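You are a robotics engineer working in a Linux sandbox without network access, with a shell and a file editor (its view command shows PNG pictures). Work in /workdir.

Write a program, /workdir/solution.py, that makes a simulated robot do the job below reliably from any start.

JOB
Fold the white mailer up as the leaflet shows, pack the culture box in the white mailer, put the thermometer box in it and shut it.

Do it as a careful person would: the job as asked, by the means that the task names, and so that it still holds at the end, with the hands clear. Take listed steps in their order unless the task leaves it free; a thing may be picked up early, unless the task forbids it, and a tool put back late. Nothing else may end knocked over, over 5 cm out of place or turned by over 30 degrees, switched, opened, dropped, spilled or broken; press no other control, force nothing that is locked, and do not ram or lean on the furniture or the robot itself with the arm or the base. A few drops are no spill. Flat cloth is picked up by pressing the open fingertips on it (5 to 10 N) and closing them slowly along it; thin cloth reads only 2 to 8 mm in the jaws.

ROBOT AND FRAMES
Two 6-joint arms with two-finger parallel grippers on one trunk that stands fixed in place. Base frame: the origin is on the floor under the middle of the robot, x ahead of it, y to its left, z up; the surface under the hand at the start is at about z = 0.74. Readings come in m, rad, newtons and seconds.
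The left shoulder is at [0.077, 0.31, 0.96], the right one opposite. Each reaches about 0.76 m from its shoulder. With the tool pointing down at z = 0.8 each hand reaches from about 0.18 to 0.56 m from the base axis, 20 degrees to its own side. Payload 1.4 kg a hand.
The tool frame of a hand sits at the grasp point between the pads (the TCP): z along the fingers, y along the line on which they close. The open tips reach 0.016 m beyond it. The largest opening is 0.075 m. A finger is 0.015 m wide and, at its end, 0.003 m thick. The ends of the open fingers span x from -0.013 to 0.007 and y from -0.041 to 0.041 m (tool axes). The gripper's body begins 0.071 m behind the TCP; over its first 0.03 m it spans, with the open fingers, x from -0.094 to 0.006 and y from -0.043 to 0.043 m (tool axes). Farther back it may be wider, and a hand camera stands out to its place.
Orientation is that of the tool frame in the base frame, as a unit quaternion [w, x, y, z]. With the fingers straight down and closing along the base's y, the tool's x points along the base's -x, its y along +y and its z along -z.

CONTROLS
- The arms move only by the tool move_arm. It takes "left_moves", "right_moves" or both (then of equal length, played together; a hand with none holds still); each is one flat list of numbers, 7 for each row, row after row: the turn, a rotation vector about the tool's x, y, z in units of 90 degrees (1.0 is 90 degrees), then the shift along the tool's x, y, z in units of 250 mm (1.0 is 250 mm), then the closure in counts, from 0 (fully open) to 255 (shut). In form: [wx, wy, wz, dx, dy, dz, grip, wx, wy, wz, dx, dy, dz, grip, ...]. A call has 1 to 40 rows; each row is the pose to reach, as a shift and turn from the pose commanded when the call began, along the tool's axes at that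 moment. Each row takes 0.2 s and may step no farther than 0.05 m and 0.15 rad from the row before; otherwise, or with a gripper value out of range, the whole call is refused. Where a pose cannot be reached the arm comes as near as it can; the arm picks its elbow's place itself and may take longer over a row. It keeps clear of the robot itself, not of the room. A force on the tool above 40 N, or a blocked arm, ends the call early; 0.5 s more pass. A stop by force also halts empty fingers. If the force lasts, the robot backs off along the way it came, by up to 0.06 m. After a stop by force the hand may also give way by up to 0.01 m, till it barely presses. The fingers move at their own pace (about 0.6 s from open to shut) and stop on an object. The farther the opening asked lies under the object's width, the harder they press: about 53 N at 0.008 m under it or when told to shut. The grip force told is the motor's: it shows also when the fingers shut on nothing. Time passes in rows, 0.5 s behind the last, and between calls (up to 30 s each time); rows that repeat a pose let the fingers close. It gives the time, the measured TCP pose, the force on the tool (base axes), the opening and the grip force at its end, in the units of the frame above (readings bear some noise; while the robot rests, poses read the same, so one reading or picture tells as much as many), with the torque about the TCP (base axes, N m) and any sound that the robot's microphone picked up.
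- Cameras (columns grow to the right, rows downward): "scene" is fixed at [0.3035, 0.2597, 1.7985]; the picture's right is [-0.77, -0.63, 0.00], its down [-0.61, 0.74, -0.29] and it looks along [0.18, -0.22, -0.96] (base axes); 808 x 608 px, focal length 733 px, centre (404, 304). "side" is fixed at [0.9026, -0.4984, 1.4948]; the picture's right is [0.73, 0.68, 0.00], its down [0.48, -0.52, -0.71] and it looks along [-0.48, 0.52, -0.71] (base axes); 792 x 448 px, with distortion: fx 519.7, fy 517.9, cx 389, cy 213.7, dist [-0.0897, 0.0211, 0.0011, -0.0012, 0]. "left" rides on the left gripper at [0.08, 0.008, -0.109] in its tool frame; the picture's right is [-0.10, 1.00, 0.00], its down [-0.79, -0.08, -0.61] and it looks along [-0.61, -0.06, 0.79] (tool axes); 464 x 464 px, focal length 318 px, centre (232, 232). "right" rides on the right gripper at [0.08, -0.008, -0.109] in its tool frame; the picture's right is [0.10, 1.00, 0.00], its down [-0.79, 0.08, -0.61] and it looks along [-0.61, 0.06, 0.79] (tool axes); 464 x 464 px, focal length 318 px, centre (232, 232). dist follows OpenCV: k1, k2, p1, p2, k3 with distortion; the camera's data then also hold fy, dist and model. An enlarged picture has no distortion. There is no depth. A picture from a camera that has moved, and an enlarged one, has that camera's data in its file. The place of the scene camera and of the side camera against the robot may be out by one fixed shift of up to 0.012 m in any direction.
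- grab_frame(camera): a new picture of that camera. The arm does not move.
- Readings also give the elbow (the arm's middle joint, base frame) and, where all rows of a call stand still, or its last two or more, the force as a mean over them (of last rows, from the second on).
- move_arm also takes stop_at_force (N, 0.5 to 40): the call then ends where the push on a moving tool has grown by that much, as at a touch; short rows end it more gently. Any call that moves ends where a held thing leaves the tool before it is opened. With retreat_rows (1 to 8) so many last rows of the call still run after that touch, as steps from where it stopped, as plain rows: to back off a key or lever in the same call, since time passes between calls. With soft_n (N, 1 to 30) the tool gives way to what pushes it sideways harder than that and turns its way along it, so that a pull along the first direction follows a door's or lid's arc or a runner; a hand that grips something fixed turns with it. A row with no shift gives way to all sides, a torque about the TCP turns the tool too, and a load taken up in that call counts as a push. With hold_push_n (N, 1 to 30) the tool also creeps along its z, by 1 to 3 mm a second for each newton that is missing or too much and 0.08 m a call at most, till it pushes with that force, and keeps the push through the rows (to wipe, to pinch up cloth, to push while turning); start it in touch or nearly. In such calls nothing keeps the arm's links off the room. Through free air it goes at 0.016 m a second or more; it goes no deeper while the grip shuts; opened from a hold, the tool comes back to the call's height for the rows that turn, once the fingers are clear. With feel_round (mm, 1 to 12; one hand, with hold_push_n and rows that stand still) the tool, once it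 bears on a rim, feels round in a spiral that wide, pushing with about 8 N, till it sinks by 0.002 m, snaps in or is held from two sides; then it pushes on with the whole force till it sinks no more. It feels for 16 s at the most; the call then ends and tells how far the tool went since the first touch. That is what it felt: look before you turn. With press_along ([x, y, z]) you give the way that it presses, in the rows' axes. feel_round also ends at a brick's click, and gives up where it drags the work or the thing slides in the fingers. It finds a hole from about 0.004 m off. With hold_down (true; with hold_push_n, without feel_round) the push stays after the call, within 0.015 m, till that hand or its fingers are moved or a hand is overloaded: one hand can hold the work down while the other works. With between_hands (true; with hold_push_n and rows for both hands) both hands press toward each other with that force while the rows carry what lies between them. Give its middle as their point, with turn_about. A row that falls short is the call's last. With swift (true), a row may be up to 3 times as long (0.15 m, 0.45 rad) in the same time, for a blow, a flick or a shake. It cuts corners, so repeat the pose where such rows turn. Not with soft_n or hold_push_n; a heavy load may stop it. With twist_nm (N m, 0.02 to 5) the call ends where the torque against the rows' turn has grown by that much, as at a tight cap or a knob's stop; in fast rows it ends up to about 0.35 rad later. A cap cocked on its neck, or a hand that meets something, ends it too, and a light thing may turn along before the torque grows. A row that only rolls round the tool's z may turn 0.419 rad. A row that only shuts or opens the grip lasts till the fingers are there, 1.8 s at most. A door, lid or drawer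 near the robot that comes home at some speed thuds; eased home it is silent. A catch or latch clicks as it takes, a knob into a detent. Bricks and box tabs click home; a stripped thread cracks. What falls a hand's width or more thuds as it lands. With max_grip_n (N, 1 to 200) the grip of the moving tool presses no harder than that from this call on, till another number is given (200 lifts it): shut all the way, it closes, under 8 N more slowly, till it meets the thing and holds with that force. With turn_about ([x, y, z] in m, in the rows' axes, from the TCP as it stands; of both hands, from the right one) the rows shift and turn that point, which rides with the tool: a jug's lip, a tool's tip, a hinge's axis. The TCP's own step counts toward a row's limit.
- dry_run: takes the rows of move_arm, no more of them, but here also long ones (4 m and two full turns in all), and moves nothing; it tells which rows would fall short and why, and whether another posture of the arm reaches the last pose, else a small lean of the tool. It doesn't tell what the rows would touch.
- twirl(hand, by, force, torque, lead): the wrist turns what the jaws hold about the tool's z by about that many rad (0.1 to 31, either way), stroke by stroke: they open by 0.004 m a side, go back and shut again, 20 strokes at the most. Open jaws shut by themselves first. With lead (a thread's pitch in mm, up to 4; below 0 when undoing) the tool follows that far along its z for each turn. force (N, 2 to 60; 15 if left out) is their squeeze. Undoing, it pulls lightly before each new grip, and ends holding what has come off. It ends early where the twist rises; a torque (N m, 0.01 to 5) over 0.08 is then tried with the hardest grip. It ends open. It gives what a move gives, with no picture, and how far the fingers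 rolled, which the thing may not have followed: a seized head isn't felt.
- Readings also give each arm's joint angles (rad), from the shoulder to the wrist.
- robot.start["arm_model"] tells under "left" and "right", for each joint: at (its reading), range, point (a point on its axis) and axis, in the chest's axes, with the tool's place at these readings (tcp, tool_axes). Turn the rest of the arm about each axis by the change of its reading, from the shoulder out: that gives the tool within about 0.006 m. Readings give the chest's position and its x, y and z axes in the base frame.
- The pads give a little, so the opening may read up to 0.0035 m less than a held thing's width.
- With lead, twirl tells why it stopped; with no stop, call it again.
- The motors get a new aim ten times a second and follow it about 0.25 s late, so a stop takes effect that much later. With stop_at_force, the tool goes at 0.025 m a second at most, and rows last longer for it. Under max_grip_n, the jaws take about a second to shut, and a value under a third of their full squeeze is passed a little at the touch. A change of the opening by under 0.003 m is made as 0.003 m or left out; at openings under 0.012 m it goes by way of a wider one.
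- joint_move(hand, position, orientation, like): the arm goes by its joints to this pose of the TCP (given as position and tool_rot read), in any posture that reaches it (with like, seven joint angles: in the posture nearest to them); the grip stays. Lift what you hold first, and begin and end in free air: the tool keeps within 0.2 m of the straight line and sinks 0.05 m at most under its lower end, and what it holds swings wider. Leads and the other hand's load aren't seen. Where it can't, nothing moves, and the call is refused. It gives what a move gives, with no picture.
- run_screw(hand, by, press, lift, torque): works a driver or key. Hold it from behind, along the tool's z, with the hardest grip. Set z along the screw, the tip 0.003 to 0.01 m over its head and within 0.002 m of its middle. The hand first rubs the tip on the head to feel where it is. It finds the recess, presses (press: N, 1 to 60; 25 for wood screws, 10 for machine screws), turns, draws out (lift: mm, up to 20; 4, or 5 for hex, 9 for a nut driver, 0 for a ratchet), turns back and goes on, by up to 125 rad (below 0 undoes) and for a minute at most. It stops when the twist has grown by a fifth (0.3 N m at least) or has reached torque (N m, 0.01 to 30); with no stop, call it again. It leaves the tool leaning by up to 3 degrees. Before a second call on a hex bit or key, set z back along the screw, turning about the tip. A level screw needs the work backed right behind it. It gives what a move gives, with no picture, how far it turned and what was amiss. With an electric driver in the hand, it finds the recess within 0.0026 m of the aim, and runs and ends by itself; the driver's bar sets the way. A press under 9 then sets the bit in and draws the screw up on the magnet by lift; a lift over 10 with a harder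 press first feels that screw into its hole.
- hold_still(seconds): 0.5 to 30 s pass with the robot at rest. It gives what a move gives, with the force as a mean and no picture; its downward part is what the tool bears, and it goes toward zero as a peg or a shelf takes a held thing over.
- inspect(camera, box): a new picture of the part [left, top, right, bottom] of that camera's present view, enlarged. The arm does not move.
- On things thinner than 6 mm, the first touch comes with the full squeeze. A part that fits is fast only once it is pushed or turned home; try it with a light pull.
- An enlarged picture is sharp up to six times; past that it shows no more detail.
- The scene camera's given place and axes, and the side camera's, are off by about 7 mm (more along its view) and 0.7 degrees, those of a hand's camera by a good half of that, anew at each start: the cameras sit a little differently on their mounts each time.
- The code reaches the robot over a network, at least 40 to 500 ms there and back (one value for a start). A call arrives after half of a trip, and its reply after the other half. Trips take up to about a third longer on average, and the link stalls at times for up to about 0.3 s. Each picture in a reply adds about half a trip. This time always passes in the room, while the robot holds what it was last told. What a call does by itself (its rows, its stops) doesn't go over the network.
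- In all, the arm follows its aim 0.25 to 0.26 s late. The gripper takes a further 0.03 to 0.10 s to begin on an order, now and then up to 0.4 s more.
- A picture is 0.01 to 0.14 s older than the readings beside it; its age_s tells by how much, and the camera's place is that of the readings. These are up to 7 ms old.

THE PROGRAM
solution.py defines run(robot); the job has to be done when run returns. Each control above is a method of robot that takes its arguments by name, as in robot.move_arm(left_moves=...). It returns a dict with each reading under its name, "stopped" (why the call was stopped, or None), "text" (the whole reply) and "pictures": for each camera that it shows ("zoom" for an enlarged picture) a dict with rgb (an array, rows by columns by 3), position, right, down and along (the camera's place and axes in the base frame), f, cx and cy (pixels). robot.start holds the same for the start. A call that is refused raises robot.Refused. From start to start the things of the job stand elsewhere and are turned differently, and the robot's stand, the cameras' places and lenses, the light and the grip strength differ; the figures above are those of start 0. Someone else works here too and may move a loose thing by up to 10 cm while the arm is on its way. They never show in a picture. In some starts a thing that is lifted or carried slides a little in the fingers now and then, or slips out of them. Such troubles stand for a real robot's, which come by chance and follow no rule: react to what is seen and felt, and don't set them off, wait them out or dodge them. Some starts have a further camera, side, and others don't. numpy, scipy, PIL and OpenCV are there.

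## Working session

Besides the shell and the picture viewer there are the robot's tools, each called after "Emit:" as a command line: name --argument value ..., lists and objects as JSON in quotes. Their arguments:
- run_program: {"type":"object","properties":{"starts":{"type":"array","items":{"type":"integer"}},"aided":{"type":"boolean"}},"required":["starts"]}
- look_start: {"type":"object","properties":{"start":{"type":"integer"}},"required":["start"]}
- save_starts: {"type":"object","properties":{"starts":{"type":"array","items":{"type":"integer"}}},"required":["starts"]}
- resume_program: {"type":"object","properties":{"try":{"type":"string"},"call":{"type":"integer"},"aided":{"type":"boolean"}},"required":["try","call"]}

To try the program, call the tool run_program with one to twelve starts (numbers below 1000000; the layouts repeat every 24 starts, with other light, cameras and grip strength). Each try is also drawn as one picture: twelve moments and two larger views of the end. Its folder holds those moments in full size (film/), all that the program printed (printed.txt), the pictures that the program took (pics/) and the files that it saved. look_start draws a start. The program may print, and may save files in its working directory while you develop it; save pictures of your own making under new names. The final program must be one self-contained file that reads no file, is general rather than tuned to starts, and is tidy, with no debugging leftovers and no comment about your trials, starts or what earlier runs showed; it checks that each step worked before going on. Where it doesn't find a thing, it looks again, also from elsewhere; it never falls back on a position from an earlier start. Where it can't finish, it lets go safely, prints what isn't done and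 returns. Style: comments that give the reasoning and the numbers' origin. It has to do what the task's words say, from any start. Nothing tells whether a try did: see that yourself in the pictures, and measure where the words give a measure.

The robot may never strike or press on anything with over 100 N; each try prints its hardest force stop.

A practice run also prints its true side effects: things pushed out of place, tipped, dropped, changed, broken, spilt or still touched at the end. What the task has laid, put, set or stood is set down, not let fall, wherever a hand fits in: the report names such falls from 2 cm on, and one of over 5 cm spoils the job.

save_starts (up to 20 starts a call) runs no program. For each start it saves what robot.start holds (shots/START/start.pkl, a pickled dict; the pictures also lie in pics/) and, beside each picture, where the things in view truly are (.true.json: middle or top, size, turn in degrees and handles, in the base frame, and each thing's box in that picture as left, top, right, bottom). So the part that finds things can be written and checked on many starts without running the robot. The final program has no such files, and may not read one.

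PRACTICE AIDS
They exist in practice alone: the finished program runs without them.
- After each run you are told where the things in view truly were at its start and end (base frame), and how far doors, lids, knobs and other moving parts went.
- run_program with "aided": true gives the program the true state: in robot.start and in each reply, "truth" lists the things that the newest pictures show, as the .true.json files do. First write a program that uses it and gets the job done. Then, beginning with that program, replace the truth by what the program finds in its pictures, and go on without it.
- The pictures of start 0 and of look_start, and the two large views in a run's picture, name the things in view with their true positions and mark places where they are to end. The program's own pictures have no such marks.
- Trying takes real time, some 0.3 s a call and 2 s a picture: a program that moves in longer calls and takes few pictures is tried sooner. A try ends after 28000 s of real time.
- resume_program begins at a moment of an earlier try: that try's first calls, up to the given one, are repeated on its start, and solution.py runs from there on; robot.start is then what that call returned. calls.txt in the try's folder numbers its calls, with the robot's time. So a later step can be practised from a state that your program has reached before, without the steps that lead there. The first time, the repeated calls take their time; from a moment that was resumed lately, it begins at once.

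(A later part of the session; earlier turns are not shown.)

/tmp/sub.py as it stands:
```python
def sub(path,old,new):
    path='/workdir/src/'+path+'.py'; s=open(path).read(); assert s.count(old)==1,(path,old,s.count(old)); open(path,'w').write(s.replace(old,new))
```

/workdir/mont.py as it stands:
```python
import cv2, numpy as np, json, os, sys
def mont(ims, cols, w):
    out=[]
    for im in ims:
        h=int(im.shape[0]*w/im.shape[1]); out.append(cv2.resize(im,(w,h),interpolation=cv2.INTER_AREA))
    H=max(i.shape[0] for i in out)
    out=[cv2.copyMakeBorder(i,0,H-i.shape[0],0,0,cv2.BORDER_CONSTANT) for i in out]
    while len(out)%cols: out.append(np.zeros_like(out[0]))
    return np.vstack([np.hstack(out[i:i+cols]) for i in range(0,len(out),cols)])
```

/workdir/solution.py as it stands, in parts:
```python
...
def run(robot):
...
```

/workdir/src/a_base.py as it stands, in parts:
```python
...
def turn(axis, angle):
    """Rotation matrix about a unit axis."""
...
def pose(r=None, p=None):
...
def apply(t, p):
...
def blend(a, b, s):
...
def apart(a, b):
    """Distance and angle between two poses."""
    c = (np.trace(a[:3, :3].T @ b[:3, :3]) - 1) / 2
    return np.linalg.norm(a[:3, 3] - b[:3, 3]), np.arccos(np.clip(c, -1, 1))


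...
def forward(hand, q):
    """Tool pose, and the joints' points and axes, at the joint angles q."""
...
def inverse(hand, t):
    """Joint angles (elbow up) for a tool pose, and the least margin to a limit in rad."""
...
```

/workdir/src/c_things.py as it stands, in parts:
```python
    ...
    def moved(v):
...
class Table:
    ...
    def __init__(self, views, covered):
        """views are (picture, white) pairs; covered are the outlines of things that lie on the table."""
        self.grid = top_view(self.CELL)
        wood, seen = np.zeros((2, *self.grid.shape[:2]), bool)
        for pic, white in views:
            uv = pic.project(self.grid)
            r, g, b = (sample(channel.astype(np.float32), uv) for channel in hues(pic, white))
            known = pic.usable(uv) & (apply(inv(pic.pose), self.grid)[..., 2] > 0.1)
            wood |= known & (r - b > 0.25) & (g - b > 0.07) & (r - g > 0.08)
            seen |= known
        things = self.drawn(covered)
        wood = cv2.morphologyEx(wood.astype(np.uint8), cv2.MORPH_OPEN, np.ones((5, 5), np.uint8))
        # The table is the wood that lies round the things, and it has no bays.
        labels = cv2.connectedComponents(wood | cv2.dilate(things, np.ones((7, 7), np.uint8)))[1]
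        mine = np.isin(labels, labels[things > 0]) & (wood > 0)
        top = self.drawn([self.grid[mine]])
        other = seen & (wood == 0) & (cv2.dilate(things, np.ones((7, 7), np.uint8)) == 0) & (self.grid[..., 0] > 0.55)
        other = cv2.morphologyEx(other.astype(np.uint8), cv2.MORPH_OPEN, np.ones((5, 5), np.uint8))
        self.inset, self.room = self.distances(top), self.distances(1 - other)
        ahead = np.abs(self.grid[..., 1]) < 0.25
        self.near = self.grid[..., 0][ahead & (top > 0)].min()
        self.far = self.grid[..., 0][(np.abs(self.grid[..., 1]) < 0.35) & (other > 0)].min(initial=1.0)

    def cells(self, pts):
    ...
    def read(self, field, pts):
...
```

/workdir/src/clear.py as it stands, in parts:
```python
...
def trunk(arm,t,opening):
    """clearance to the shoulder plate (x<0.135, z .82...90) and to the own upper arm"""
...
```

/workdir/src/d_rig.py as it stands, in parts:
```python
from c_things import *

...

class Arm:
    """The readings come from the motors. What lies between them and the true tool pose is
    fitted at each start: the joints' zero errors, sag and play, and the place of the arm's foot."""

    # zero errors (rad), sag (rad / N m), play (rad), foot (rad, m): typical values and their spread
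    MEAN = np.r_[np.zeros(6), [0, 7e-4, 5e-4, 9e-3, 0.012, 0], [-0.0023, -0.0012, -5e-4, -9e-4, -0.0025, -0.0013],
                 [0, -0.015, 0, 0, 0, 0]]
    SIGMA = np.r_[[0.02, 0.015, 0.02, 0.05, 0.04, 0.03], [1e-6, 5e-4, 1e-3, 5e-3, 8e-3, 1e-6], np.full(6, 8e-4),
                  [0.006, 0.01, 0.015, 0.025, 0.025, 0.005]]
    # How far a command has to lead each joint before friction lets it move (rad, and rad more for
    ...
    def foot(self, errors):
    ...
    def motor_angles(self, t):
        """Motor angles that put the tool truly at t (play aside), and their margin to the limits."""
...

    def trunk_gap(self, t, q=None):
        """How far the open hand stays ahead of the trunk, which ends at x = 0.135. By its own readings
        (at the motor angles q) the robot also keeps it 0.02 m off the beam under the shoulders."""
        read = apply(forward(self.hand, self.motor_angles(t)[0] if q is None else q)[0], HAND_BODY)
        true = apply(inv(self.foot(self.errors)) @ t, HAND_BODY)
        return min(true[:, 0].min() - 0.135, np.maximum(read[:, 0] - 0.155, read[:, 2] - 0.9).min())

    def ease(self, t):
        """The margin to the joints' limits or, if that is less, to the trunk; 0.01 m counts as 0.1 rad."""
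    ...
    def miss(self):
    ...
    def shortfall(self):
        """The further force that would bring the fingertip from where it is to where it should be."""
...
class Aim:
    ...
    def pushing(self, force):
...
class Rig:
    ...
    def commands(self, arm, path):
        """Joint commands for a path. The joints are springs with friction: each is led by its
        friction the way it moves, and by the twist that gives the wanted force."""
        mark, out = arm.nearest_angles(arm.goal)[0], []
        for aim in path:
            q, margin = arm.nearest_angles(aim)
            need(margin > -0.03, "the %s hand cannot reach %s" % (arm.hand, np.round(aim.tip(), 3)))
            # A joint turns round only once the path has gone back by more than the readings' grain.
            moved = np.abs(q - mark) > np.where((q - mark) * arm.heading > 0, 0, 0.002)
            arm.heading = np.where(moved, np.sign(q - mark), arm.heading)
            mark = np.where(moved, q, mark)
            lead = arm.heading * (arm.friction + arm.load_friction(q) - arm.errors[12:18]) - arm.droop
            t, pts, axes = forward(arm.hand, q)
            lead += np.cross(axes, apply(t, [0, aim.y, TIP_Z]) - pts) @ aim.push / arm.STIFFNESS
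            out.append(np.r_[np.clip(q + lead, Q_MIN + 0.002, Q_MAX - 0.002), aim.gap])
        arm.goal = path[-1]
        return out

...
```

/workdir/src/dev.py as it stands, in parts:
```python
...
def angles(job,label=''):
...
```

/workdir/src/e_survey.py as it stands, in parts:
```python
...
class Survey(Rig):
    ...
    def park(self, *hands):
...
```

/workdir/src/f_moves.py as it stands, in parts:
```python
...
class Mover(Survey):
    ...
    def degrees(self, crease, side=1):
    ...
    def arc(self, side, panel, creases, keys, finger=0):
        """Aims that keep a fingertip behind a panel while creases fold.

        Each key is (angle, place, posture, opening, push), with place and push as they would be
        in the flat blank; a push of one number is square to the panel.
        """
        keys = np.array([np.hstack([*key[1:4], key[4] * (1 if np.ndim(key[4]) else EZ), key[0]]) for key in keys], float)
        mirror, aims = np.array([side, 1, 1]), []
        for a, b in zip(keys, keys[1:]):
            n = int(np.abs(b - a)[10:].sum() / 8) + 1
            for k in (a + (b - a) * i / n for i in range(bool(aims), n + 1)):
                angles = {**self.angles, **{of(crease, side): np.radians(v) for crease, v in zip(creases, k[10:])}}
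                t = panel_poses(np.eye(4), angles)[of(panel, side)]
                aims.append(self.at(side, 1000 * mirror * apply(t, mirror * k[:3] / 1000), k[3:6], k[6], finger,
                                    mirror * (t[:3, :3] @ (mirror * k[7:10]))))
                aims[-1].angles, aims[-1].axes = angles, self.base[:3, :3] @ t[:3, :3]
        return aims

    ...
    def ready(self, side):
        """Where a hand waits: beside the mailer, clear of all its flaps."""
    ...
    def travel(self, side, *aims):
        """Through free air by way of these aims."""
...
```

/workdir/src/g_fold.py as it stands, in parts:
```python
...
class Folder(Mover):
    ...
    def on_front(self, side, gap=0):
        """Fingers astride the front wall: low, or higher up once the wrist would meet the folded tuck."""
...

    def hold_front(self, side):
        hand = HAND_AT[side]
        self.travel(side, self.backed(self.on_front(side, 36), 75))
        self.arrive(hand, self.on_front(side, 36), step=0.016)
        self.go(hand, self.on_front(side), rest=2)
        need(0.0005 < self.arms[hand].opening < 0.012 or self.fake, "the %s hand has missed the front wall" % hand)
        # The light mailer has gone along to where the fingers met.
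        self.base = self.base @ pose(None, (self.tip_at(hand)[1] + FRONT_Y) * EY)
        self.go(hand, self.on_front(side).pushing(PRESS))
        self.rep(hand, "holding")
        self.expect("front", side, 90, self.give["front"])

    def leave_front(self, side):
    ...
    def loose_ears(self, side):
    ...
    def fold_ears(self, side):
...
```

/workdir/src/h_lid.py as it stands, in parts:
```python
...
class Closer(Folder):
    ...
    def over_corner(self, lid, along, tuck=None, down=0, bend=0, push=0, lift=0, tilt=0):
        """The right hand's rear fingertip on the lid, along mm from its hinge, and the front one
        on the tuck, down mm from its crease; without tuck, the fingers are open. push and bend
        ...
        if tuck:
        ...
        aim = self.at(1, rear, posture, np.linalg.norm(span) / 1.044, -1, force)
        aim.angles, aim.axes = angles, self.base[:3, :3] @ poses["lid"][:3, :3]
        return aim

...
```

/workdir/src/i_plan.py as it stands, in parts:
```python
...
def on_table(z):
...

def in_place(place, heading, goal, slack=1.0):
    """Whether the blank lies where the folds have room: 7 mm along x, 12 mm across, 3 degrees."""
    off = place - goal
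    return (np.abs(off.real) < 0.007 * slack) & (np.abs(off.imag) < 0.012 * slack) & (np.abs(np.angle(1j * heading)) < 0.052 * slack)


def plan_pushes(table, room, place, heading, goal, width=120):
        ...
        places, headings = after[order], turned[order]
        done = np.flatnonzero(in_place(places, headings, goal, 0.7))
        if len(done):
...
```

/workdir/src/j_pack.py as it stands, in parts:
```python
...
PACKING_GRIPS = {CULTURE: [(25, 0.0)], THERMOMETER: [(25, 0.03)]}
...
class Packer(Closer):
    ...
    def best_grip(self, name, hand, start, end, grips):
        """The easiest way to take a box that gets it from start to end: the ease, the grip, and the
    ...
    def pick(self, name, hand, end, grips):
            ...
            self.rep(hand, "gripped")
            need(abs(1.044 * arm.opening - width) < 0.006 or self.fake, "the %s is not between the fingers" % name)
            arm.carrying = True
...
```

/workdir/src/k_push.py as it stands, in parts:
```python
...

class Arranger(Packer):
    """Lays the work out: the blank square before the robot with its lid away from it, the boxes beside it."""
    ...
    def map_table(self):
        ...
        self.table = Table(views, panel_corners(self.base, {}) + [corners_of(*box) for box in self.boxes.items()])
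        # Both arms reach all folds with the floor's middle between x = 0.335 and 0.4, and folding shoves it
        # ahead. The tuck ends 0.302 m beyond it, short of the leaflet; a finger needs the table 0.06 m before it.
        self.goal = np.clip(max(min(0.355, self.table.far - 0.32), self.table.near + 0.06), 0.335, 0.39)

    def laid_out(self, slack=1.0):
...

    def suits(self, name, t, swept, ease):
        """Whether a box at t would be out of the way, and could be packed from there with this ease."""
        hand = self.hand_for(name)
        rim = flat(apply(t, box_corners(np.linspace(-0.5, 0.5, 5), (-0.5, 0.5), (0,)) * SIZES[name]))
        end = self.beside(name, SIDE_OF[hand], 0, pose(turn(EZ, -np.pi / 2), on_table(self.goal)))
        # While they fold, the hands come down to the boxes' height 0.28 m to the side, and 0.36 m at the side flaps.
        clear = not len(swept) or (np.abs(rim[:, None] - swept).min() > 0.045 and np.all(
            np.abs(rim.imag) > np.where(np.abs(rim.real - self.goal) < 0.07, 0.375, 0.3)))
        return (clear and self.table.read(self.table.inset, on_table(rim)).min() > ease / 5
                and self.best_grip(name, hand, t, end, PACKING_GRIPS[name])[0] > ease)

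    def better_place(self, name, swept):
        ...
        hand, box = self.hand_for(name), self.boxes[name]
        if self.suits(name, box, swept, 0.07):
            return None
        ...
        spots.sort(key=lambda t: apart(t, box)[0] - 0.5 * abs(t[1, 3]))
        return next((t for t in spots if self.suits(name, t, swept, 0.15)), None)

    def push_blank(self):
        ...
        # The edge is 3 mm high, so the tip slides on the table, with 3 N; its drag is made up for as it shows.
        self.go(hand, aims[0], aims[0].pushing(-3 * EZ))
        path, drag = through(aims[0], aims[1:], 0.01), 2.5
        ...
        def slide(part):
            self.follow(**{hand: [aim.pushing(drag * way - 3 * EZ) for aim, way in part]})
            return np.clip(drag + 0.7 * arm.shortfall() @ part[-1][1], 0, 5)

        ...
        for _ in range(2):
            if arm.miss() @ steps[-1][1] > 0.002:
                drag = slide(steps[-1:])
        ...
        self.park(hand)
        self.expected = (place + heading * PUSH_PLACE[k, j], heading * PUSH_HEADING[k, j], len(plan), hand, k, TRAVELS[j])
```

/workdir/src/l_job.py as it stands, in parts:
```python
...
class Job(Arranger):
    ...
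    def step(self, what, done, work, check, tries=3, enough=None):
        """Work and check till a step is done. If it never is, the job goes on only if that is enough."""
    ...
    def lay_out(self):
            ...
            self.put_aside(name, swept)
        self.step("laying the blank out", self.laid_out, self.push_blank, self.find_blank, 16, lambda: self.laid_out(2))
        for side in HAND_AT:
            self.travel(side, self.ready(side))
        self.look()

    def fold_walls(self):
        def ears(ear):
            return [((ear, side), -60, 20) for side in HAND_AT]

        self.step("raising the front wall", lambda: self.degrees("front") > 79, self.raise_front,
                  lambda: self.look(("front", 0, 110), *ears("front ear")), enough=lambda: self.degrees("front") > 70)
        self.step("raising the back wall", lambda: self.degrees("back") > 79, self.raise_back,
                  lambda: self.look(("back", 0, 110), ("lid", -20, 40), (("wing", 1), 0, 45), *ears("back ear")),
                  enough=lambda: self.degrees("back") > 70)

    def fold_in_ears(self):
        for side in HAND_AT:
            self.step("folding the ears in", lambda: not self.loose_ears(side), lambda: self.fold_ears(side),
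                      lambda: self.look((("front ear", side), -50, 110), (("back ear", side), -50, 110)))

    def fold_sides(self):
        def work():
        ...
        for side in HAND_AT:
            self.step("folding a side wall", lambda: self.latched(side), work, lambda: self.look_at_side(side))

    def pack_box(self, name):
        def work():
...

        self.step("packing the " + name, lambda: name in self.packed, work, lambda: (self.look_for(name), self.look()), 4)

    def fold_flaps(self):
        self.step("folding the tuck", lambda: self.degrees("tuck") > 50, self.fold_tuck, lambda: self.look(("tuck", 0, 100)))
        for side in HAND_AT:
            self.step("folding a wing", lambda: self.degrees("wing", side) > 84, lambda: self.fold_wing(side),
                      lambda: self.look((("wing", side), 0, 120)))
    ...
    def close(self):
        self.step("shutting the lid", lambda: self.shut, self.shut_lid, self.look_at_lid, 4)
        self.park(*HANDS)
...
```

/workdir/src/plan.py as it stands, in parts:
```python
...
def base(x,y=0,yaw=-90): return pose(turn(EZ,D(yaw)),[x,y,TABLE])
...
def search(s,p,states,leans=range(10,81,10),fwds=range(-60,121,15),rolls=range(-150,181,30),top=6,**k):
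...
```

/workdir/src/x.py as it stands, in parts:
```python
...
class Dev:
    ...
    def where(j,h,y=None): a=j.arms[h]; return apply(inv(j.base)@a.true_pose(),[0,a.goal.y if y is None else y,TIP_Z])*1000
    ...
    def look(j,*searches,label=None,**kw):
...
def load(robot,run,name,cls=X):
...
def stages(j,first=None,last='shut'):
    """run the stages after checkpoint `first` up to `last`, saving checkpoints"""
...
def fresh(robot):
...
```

```bash
cd /workdir; cat /tmp/k4.py; cat > /tmp/k8.py <<'E'
import sys; sys.path.insert(0,'/workdir/src'); sys.path.insert(0,'/workdir')
from x import *
W=pickle.load(open('/tmp/worlds.pkl','rb')); print(type(W),type(W[0]))
for n in range(24):
    w=W[n]; T=[v for v in (w.values() if isinstance(w,dict) else w) if isinstance(v,Table)][0]
    ok=[x for x in np.arange(.3,.45,.005) if T.read(T.room,on_table(x-1j*SPARSE_RIM)).min()>.012]
    o=T.grid[(T.room==0)&(T.grid[...,0]<T.far+.02)&(np.abs(T.grid[...,1])<.35)]
    print(n,round(T.near,3),round(T.far,3),'xmax',round(max(ok),3) if ok else None,'y',o[:,1].min().round(2),o[:,1].max().round(2))
E
python /tmp/k8.py
```

```text
import sys; sys.path.insert(0,'/workdir/src'); sys.path.insert(0,'/workdir')
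from x import *
import time
W=pickle.load(open('/tmp/worlds.pkl','rb'))
for s in (map(int,sys.argv[1:]) if sys.argv[1:] else W):
    B,boxes,T,off=W[s]
    j=fake(); j.base=B; j.boxes=dict(boxes); g=T.grid; far={7:.72,8:.79,12:.84,20:.78,21:.665}.get(s,T.far)
    T.inset=np.clip(np.minimum(g[...,0]-T.near,.58-np.abs(g[...,1])),0,9)
    ob=(T.room==0)&(g[...,0]>=far-.001)&(np.abs(g[...,1])<.35); T.room=T.distances((~ob).astype(np.uint8)); T.far=far
    j.table=T; j.goal=np.clip(max(min(0.385, far - 0.32), T.near + 0.06), 0.335, 0.39)
    for h in HANDS: j.arms[h].goal=parked(h)
    log=[]; t0=time.time()
    def move_box(name,end):
        h=j.hand_for(name); e,grip,t=j.best_grip(name,h,j.boxes[name],end,FREE_GRIPS)
        log.append(f'{name[:4]}->{end[0,3]:.2f},{end[1,3]:.2f},{np.degrees(heading_of(end)):.0f} e{e:.2f} lean{np.degrees(np.arctan2(-grip[0,2],-grip[2,2])):.0f}')
        if e>.02: X.move_box(j,name,end); j.overview(h); j.park(h)
        j.boxes[name]=end
    j.move_box=move_box
    _f=j.follow
    sw=j.swept()
    for n in SIZES:
        j.put_aside(n,sw); log.append('ok' if j.suits(n,j.boxes[n],sw,.07) else 'UNSUITED')
    n=0
    while not j.laid_out() and n<12:
        j.push_blank(); p,h=j.expected[:2]; j.base=pose(turn(EZ,np.angle(h)),on_table(p)); n+=1
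    print(s,*log,n,'pushes',round(time.time()-t0,1))
<class 'dict'> <class 'tuple'>
0 0.22 0.745 xmax 0.435 y -0.21 0.22
1 0.23 0.685 xmax 0.405 y -0.27 -0.17
2 0.28 0.8 xmax 0.45 y 0.02 0.14
3 0.255 0.775 xmax 0.45 y -0.13 0.07
4 0.175 0.66 xmax 0.35 y -0.01 0.17
5 0.225 0.76 xmax 0.45 y -0.35 -0.19
6 0.205 0.72 xmax 0.43 y 0.13 0.26
7 0.185 0.72 xmax 0.405 y -0.1 0.33
8 0.275 0.56 xmax 0.45 y 0.28 0.35
9 0.25 0.81 xmax 0.45 y -0.22 0.2
10 0.215 0.715 xmax 0.405 y -0.05 0.15
11 0.2 0.71 xmax 0.41 y 0.04 0.23
12 0.285 0.56 xmax 0.45 y 0.23 0.31
13 0.175 0.665 xmax 0.365 y 0.07 0.17
14 0.185 0.73 xmax 0.415 y -0.35 0.01
15 0.225 0.725 xmax 0.415 y -0.13 -0.02
16 0.22 0.71 xmax 0.395 y -0.27 0.15
17 0.33 0.88 xmax 0.45 y -0.2 0.06
18 0.245 0.76 xmax 0.45 y -0.3 -0.13
19 0.24 0.825 xmax 0.45 y -0.32 0.11
20 0.225 0.78 xmax 0.45 y -0.09 0.23
21 0.185 0.57 xmax None y -0.11 -0.07
22 0.18 0.725 xmax 0.41 y -0.09 0.05
23 0.24 0.745 xmax 0.45 y 0.14 0.27
```

```bash
cd /workdir; cat > /tmp/e2.py <<'E'
import sys; sys.path.insert(0,'/tmp')
from sub import sub
sub('d_rig','''    def trunk_gap(self, t, q=None):
        """How far the open hand stays ahead of the trunk, which ends at x = 0.135. By its own readings
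        (at the motor angles q) the robot also keeps it 0.02 m off the beam under the shoulders."""
        read = apply(forward(self.hand, self.motor_angles(t)[0] if q is None else q)[0], HAND_BODY)
        true = apply(inv(self.foot(self.errors)) @ t, HAND_BODY)
        return min(true[:, 0].min() - 0.135, np.maximum(read[:, 0] - 0.155, read[:, 2] - 0.9).min())
''','''    def trunk_gap(self, t, q=None):
        """How far the open hand stays ahead of the trunk, which ends at x = 0.135, and of what the
        robot allows at these motor angles."""
        read = forward(self.hand, self.motor_angles(t)[0] if q is None else q)[0]
        return min(apply(inv(self.foot(self.errors)) @ t, HAND_BODY)[:, 0].min() - 0.135, beam_gap(read))
''')
sub('d_rig','''class Arm:
''','''def beam_gap(t):
    """The robot refuses commands that put the open hand this near the beam under its shoulders (from dry_run)."""
    x, y, z = apply(t, HAND_BODY).T
    return (x[(z < 0.88) & (np.abs(y) < 0.44)] - 0.161).min(initial=1.0)


class Arm:
''')
sub('d_rig','''            out.append(np.r_[np.clip(q + lead, Q_MIN + 0.002, Q_MAX - 0.002), aim.gap])
''','''            # A hard push puts the command well behind the hand, at times too near the trunk.
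            t = forward(arm.hand, q + lead)[0]
            q = inverse(arm.hand, pose(None, -beam_gap(t) * EX) @ t)[0] if beam_gap(t) < 0 else q + lead
            out.append(np.r_[np.clip(q, Q_MIN + 0.002, Q_MAX - 0.002), aim.gap])
''')
sub('i_plan','''def in_place(place, heading, goal, slack=1.0):
    """Whether the blank lies where the folds have room: 7 mm along x, 12 mm across, 3 degrees."""
    off = place - goal
    return (np.abs(off.real) < 0.007 * slack) & (np.abs(off.imag) < 0.012 * slack) & (np.abs(np.angle(1j * heading)) < 0.052 * slack)
''','''def in_place(place, heading, goal, slack=1.0):
    """Whether the mailer lies where the folds have room: within 11 mm along x, 22 mm across and 5 degrees."""
    off = place - goal
    return np.max(np.abs([off.real / 0.011, off.imag / 0.022, np.angle(1j * heading) / 0.087]), 0) < slack
''')
sub('i_plan','in_place(places, headings, goal, 0.7)','in_place(places, headings, goal, 0.45)')
sub('k_push','''        # Both arms reach all folds with the floor's middle between x = 0.335 and 0.4, and folding shoves it
        # ahead. The tuck ends 0.302 m beyond it, short of the leaflet; a finger needs the table 0.06 m before it.
        self.goal = np.clip(max(min(0.355, self.table.far - 0.32), self.table.near + 0.06), 0.335, 0.39)
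''','''        # While the lid lies flat, the leaflet may keep the blank short of its best place.
        self.goal = max([0.345] + [x for x in BEST_X - np.arange(0, 0.04, 0.005)
                                   if self.table.read(self.table.room, on_table(x - 1j * SPARSE_RIM)).min() > 0.017])
''')
sub('k_push','''class Arranger(Packer):''','''# With the floor's middle here, the front folds clear the trunk and the far ones are within reach.
BEST_X = 0.385


class Arranger(Packer):''')
sub('k_push','''    def suits(self, name, t, swept, ease):
        """Whether a box at t would be out of the way, and could be packed from there with this ease."""
''','''    def suits(self, name, t, swept, spare):
        """Whether a box at t would be out of the way, and could be packed from there, with spare (m) left over."""
''')
sub('k_push','''        clear = not len(swept) or (np.abs(rim[:, None] - swept).min() > 0.045 and np.all(
            np.abs(rim.imag) > np.where(np.abs(rim.real - self.goal) < 0.07, 0.375, 0.3)))
        return (clear and self.table.read(self.table.inset, on_table(rim)).min() > ease / 5
                and self.best_grip(name, hand, t, end, PACKING_GRIPS[name])[0] > ease)
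''','''        clear = not len(swept) or (np.abs(rim[:, None] - swept).min() > 0.04 + spare and np.all(
            np.abs(rim.imag) - spare > np.where(np.abs(rim.real - BEST_X) < 0.065 + spare, 0.37, 0.295)))
        return (clear and self.table.read(self.table.inset, on_table(rim)).min() > 0.014 + spare
                and self.best_grip(name, hand, t, end, PACKING_GRIPS[name])[0] > 0.07 + 6 * spare)
''')
sub('k_push','''0, pose(turn(EZ, -np.pi / 2), on_table(self.goal)))''','''0, squared(BEST_X))''')
sub('k_push','''BEST_X = 0.385
''','''BEST_X = 0.385


def squared(x):
    """The mailer's pose straight before the robot."""
    return pose(turn(EZ, -np.pi / 2), on_table(x))
''')
sub('k_push','self.suits(name, box, swept, 0.07)','self.suits(name, box, swept, 0)')
sub('k_push','self.suits(name, t, swept, 0.15)','self.suits(name, t, swept, 0.013)')
sub('k_push','self.go(hand, aims[0], aims[0].pushing(-3 * EZ))','self.go(hand, aims[0], aims[0].pushing(-3 * EZ), step=0.003)')
sub('k_push','''            return np.clip(drag + 0.7 * arm.shortfall() @ part[-1][1], 0, 5)''','''            return np.clip(drag + 0.5 * arm.shortfall() @ part[-1][1], 0, 5)''')
sub('k_push','if arm.miss() @ steps[-1][1] > 0.002:','if arm.miss() @ steps[-1][1] > 0.004:')
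sub('k_push','''        self.expected = (place''','''        self.expected = (place''')
open('/workdir/src/k_push.py','a').write('''
    def drag_mailer(self):
        """Once the front wall is up, it is the handle by which the mailer is brought back to its place."""
        side = 1 if self.base[1, 3] < 0 else -1
        self.hold_front(side, 0)
        start, aims = self.base, []
        for s in np.linspace(0, 1, 9):
            self.base = blend(start, squared(self.goal), s)
            aims.append(self.on_front(side))
        self.go(HAND_AT[side], *aims, step=0.008, rest=2)
        self.leave_front(side)
''')
sub('g_fold','def hold_front(self, side):','def hold_front(self, side, push=PRESS):')
sub('g_fold','self.go(hand, self.on_front(side).pushing(PRESS))','self.go(hand, self.on_front(side).pushing(push))')
sub('c_things','''        ahead = np.abs(self.grid[..., 1]) < 0.25
        self.near = self.grid[..., 0][ahead & (top > 0)].min()
        self.far = self.grid[..., 0][(np.abs(self.grid[..., 1]) < 0.35) & (other > 0)].min(initial=1.0)
''','')
sub('l_job','''        self.step("laying the blank out", self.laid_out, self.push_blank, self.find_blank, 16, lambda: self.laid_out(2))
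        for side in HAND_AT:
            self.travel(side, self.ready(side))
        self.look()

    def fold_walls(self):
        def ears(ear):
            return [((ear, side), -60, 20) for side in HAND_AT]

        self.step("raising the front wall", lambda: self.degrees("front") > 79, self.raise_front,
                  lambda: self.look(("front", 0, 110), *ears("front ear")), enough=lambda: self.degrees("front") > 70)
        self.step("raising the back wall", lambda: self.degrees("back") > 79, self.raise_back,
                  lambda: self.look(("back", 0, 110), ("lid", -20, 40), (("wing", 1), 0, 45), *ears("back ear")),
                  enough=lambda: self.degrees("back") > 70)

    def fold_in_ears(self):
        for side in HAND_AT:
            self.step("folding the ears in", lambda: not self.loose_ears(side), lambda: self.fold_ears(side),
                      lambda: self.look((("front ear", side), -50, 110), (("back ear", side), -50, 110)))
''','''        self.push_into_place()

    def push_into_place(self):
        self.step("laying the blank out", self.laid_out, self.push_blank, self.find_blank, 16, lambda: self.laid_out(2))
        for side in HAND_AT:
            self.travel(side, self.ready(side))
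        self.look()

    def fold(self, what, done, work, check, tries=3, enough=None):
        """A step at the mailer, which is first put back if it has been shoved or moved."""
        def placed_work():
            if self.degrees("front") < 45 and not self.laid_out(2):
                self.park(*HANDS)
                self.push_into_place()
            elif self.degrees("front") > 70 and self.degrees("lid") < 25:
                self.step("putting the mailer back", lambda: self.laid_out(1.2), self.drag_mailer, self.look, 2, lambda: True)
            work()

        self.step(what, done, placed_work, check, tries, enough)

    def fold_walls(self):
        def ears(ear, wall):
            return [((ear, side), -60, 20) for side in HAND_AT if self.degrees(wall) > 45]

        self.fold("raising the front wall", lambda: self.degrees("front") > 79, self.raise_front,
                  lambda: self.look(("front", 0, 110), *ears("front ear", "front")), 4, lambda: self.degrees("front") > 70)
        self.fold("raising the back wall", lambda: self.degrees("back") > 79, self.raise_back,
                  lambda: self.look(("back", 0, 110), ("lid", -20, 40), (("wing", 1), 0, 45), *ears("back ear", "back")),
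                  4, lambda: self.degrees("back") > 70)
        self.goal = BEST_X

    def fold_in_ears(self):
        for side in HAND_AT:
            self.fold("folding the ears in", lambda: not self.loose_ears(side), lambda: self.fold_ears(side),
                      lambda: self.look((("front ear", side), -50, 110), (("back ear", side), -50, 110)))
''')
sub('l_job','self.step("folding a side wall"','self.fold("folding a side wall"')
sub('l_job','self.step("packing the "','self.fold("packing the "')
sub('l_job','self.step("folding the tuck"','self.fold("folding the tuck"')
sub('l_job','self.step("folding a wing"','self.fold("folding a wing"')
sub('l_job','self.step("shutting the lid"','self.fold("shutting the lid"')
E
python /tmp/e2.py; sed -i 's/j.table=T; j.goal=.*/j.table=T; j.goal=max([0.345] + [x for x in BEST_X - np.arange(0, 0.04, 0.005) if T.read(T.room, on_table(x - 1j * SPARSE_RIM)).min() > 0.017])/; s/j.suits(n,j.boxes\[n\],sw,.07)/j.suits(n,j.boxes[n],sw,0)/; s/print(s,\*log/print(s,round(j.goal,3),*log/' /tmp/k4.py; python /tmp/k4.py 2>&1 | grep -v '^--' | cut -c1-200 | awk '!/^!!/{print; n=0} /^!!/{if(n++<2)print}'
```

```text
!! reach 0.13 ('right', 15) of 16 call push_blank76
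!! reach 0.15 ('right', 0) of 3 call push_blank77
0 0.385 cult->0.52,0.36,151 e0.23 lean25 ok ther->0.38,-0.40,180 e0.24 lean25 ok 6 pushes 12.2
1 0.385 cult->0.36,0.42,180 e0.24 lean25 ok ther->0.38,-0.40,180 e0.24 lean25 ok 4 pushes 6.8
2 0.385 cult->0.52,0.34,180 e-0.41 lean38 ok ok 2 pushes 1.9
!! reach 0.13 ('left', 17) of 18 call push_blank76
!! reach 0.14 ('left', 3) of 6 call slide84
3 0.385 cult->0.52,0.34,180 e0.25 lean25 ok ther->0.36,-0.48,-151 e0.23 lean25 ok 2 pushes 3.7
!! reach 0.13 ('right', 2) of 6 call slide84
!! reach 0.14 ('right', 4) of 6 call slide84
4 0.345 cult->0.32,0.44,151 e0.24 lean-5 ok ok 3 pushes 6.1
5 0.385 cult->0.32,0.44,151 e0.24 lean-5 ok ok 2 pushes 3.4
6 0.385 cult->0.42,0.50,151 e0.25 lean25 ok ther->0.38,-0.40,180 e0.24 lean25 ok 3 pushes 5.2
7 0.385 cult->0.32,0.50,151 e0.25 lean-5 ok ther->0.40,-0.40,180 e0.25 lean25 ok 4 pushes 8.2
!! reach 0.14 ('right', 15) of 16 call push_blank76
!! reach 0.13 ('right', 4) of 6 call slide84
8 0.385 cult->0.40,0.42,180 e0.24 lean25 ok ther->0.52,-0.44,-151 e0.24 lean25 ok 6 pushes 10.7
!! reach 0.15 ('right', 15) of 16 call push_blank76
!! reach 0.13 ('right', 3) of 6 call slide84
9 0.385 cult->0.40,0.42,180 e0.24 lean25 ok ok 3 pushes 4.8
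10 0.385 cult->0.38,0.42,180 e0.25 lean25 ok ther->0.40,-0.50,-151 e0.23 lean25 ok 2 pushes 4.5
!! reach 0.11 ('left', 14) of 15 call push_blank76
!! reach 0.13 ('left', 0) of 3 call push_blank77
11 0.385 cult->0.32,0.44,151 e0.25 lean10 ok ther->0.50,-0.44,180 e0.24 lean25 ok 5 pushes 10.6
12 0.385 cult->0.42,0.42,180 e0.25 lean25 ok ther->0.52,-0.38,-151 e0.24 lean25 ok 1 pushes 3.7
13 0.36 cult->0.36,0.42,180 e0.25 lean10 ok ther->0.34,-0.44,-151 e0.25 lean10 ok 3 pushes 8.2
!! reach 0.15 ('left', 3) of 6 call slide84
!! reach 0.14 ('left', 4) of 6 call slide84
14 0.385 cult->0.36,0.42,180 e0.25 lean-5 ok UNSUITED 3 pushes 7.7
15 0.385 cult->0.48,0.40,151 e0.24 lean25 ok ther->0.46,-0.40,-151 e0.24 lean25 ok 2 pushes 4.5
16 0.385 cult->0.36,0.42,180 e0.24 lean25 ok ok 2 pushes 3.1
!! reach 0.15 ('right', 5) of 6 call slide84
!! reach 0.13 ('right', 2) of 6 call slide84
17 0.385 cult->0.52,0.34,180 e0.24 lean25 ok UNSUITED 8 pushes 10.1
!! reach 0.14 ('left', 17) of 18 call push_blank76
18 0.385 cult->0.52,0.34,180 e0.25 lean25 ok ther->0.36,-0.50,-151 e0.25 lean25 ok 3 pushes 5.0
!! reach 0.12 ('right', 14) of 15 call push_blank76
!! reach 0.15 ('right', 0) of 3 call push_blank77
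19 0.385 cult->0.36,0.42,180 e0.24 lean10 ok ok 2 pushes 3.5
!! reach 0.1 ('left', 14) of 15 call push_blank76
!! reach 0.12 ('left', 0) of 3 call push_blank77
20 0.385 cult->0.32,0.46,151 e0.24 lean-5 ok ther->0.36,-0.44,-151 e0.24 lean10 ok 4 pushes 8.6
21 0.36 cult->0.50,0.50,151 e0.24 lean10 ok ther->0.38,-0.40,180 e0.24 lean10 ok 3 pushes 6.6
!! reach 0.09 ('left', 15) of 16 call push_blank76
!! reach 0.11 ('left', 0) of 3 call push_blank77
22 0.385 cult->0.40,0.42,180 e0.25 lean25 ok ther->0.46,-0.40,-151 e0.24 lean25 ok 2 pushes 4.4
23 0.385 cult->0.52,0.34,180 e0.23 lean25 ok ther->0.52,-0.38,-151 e0.24 lean25 ok 2 pushes 4.2
```

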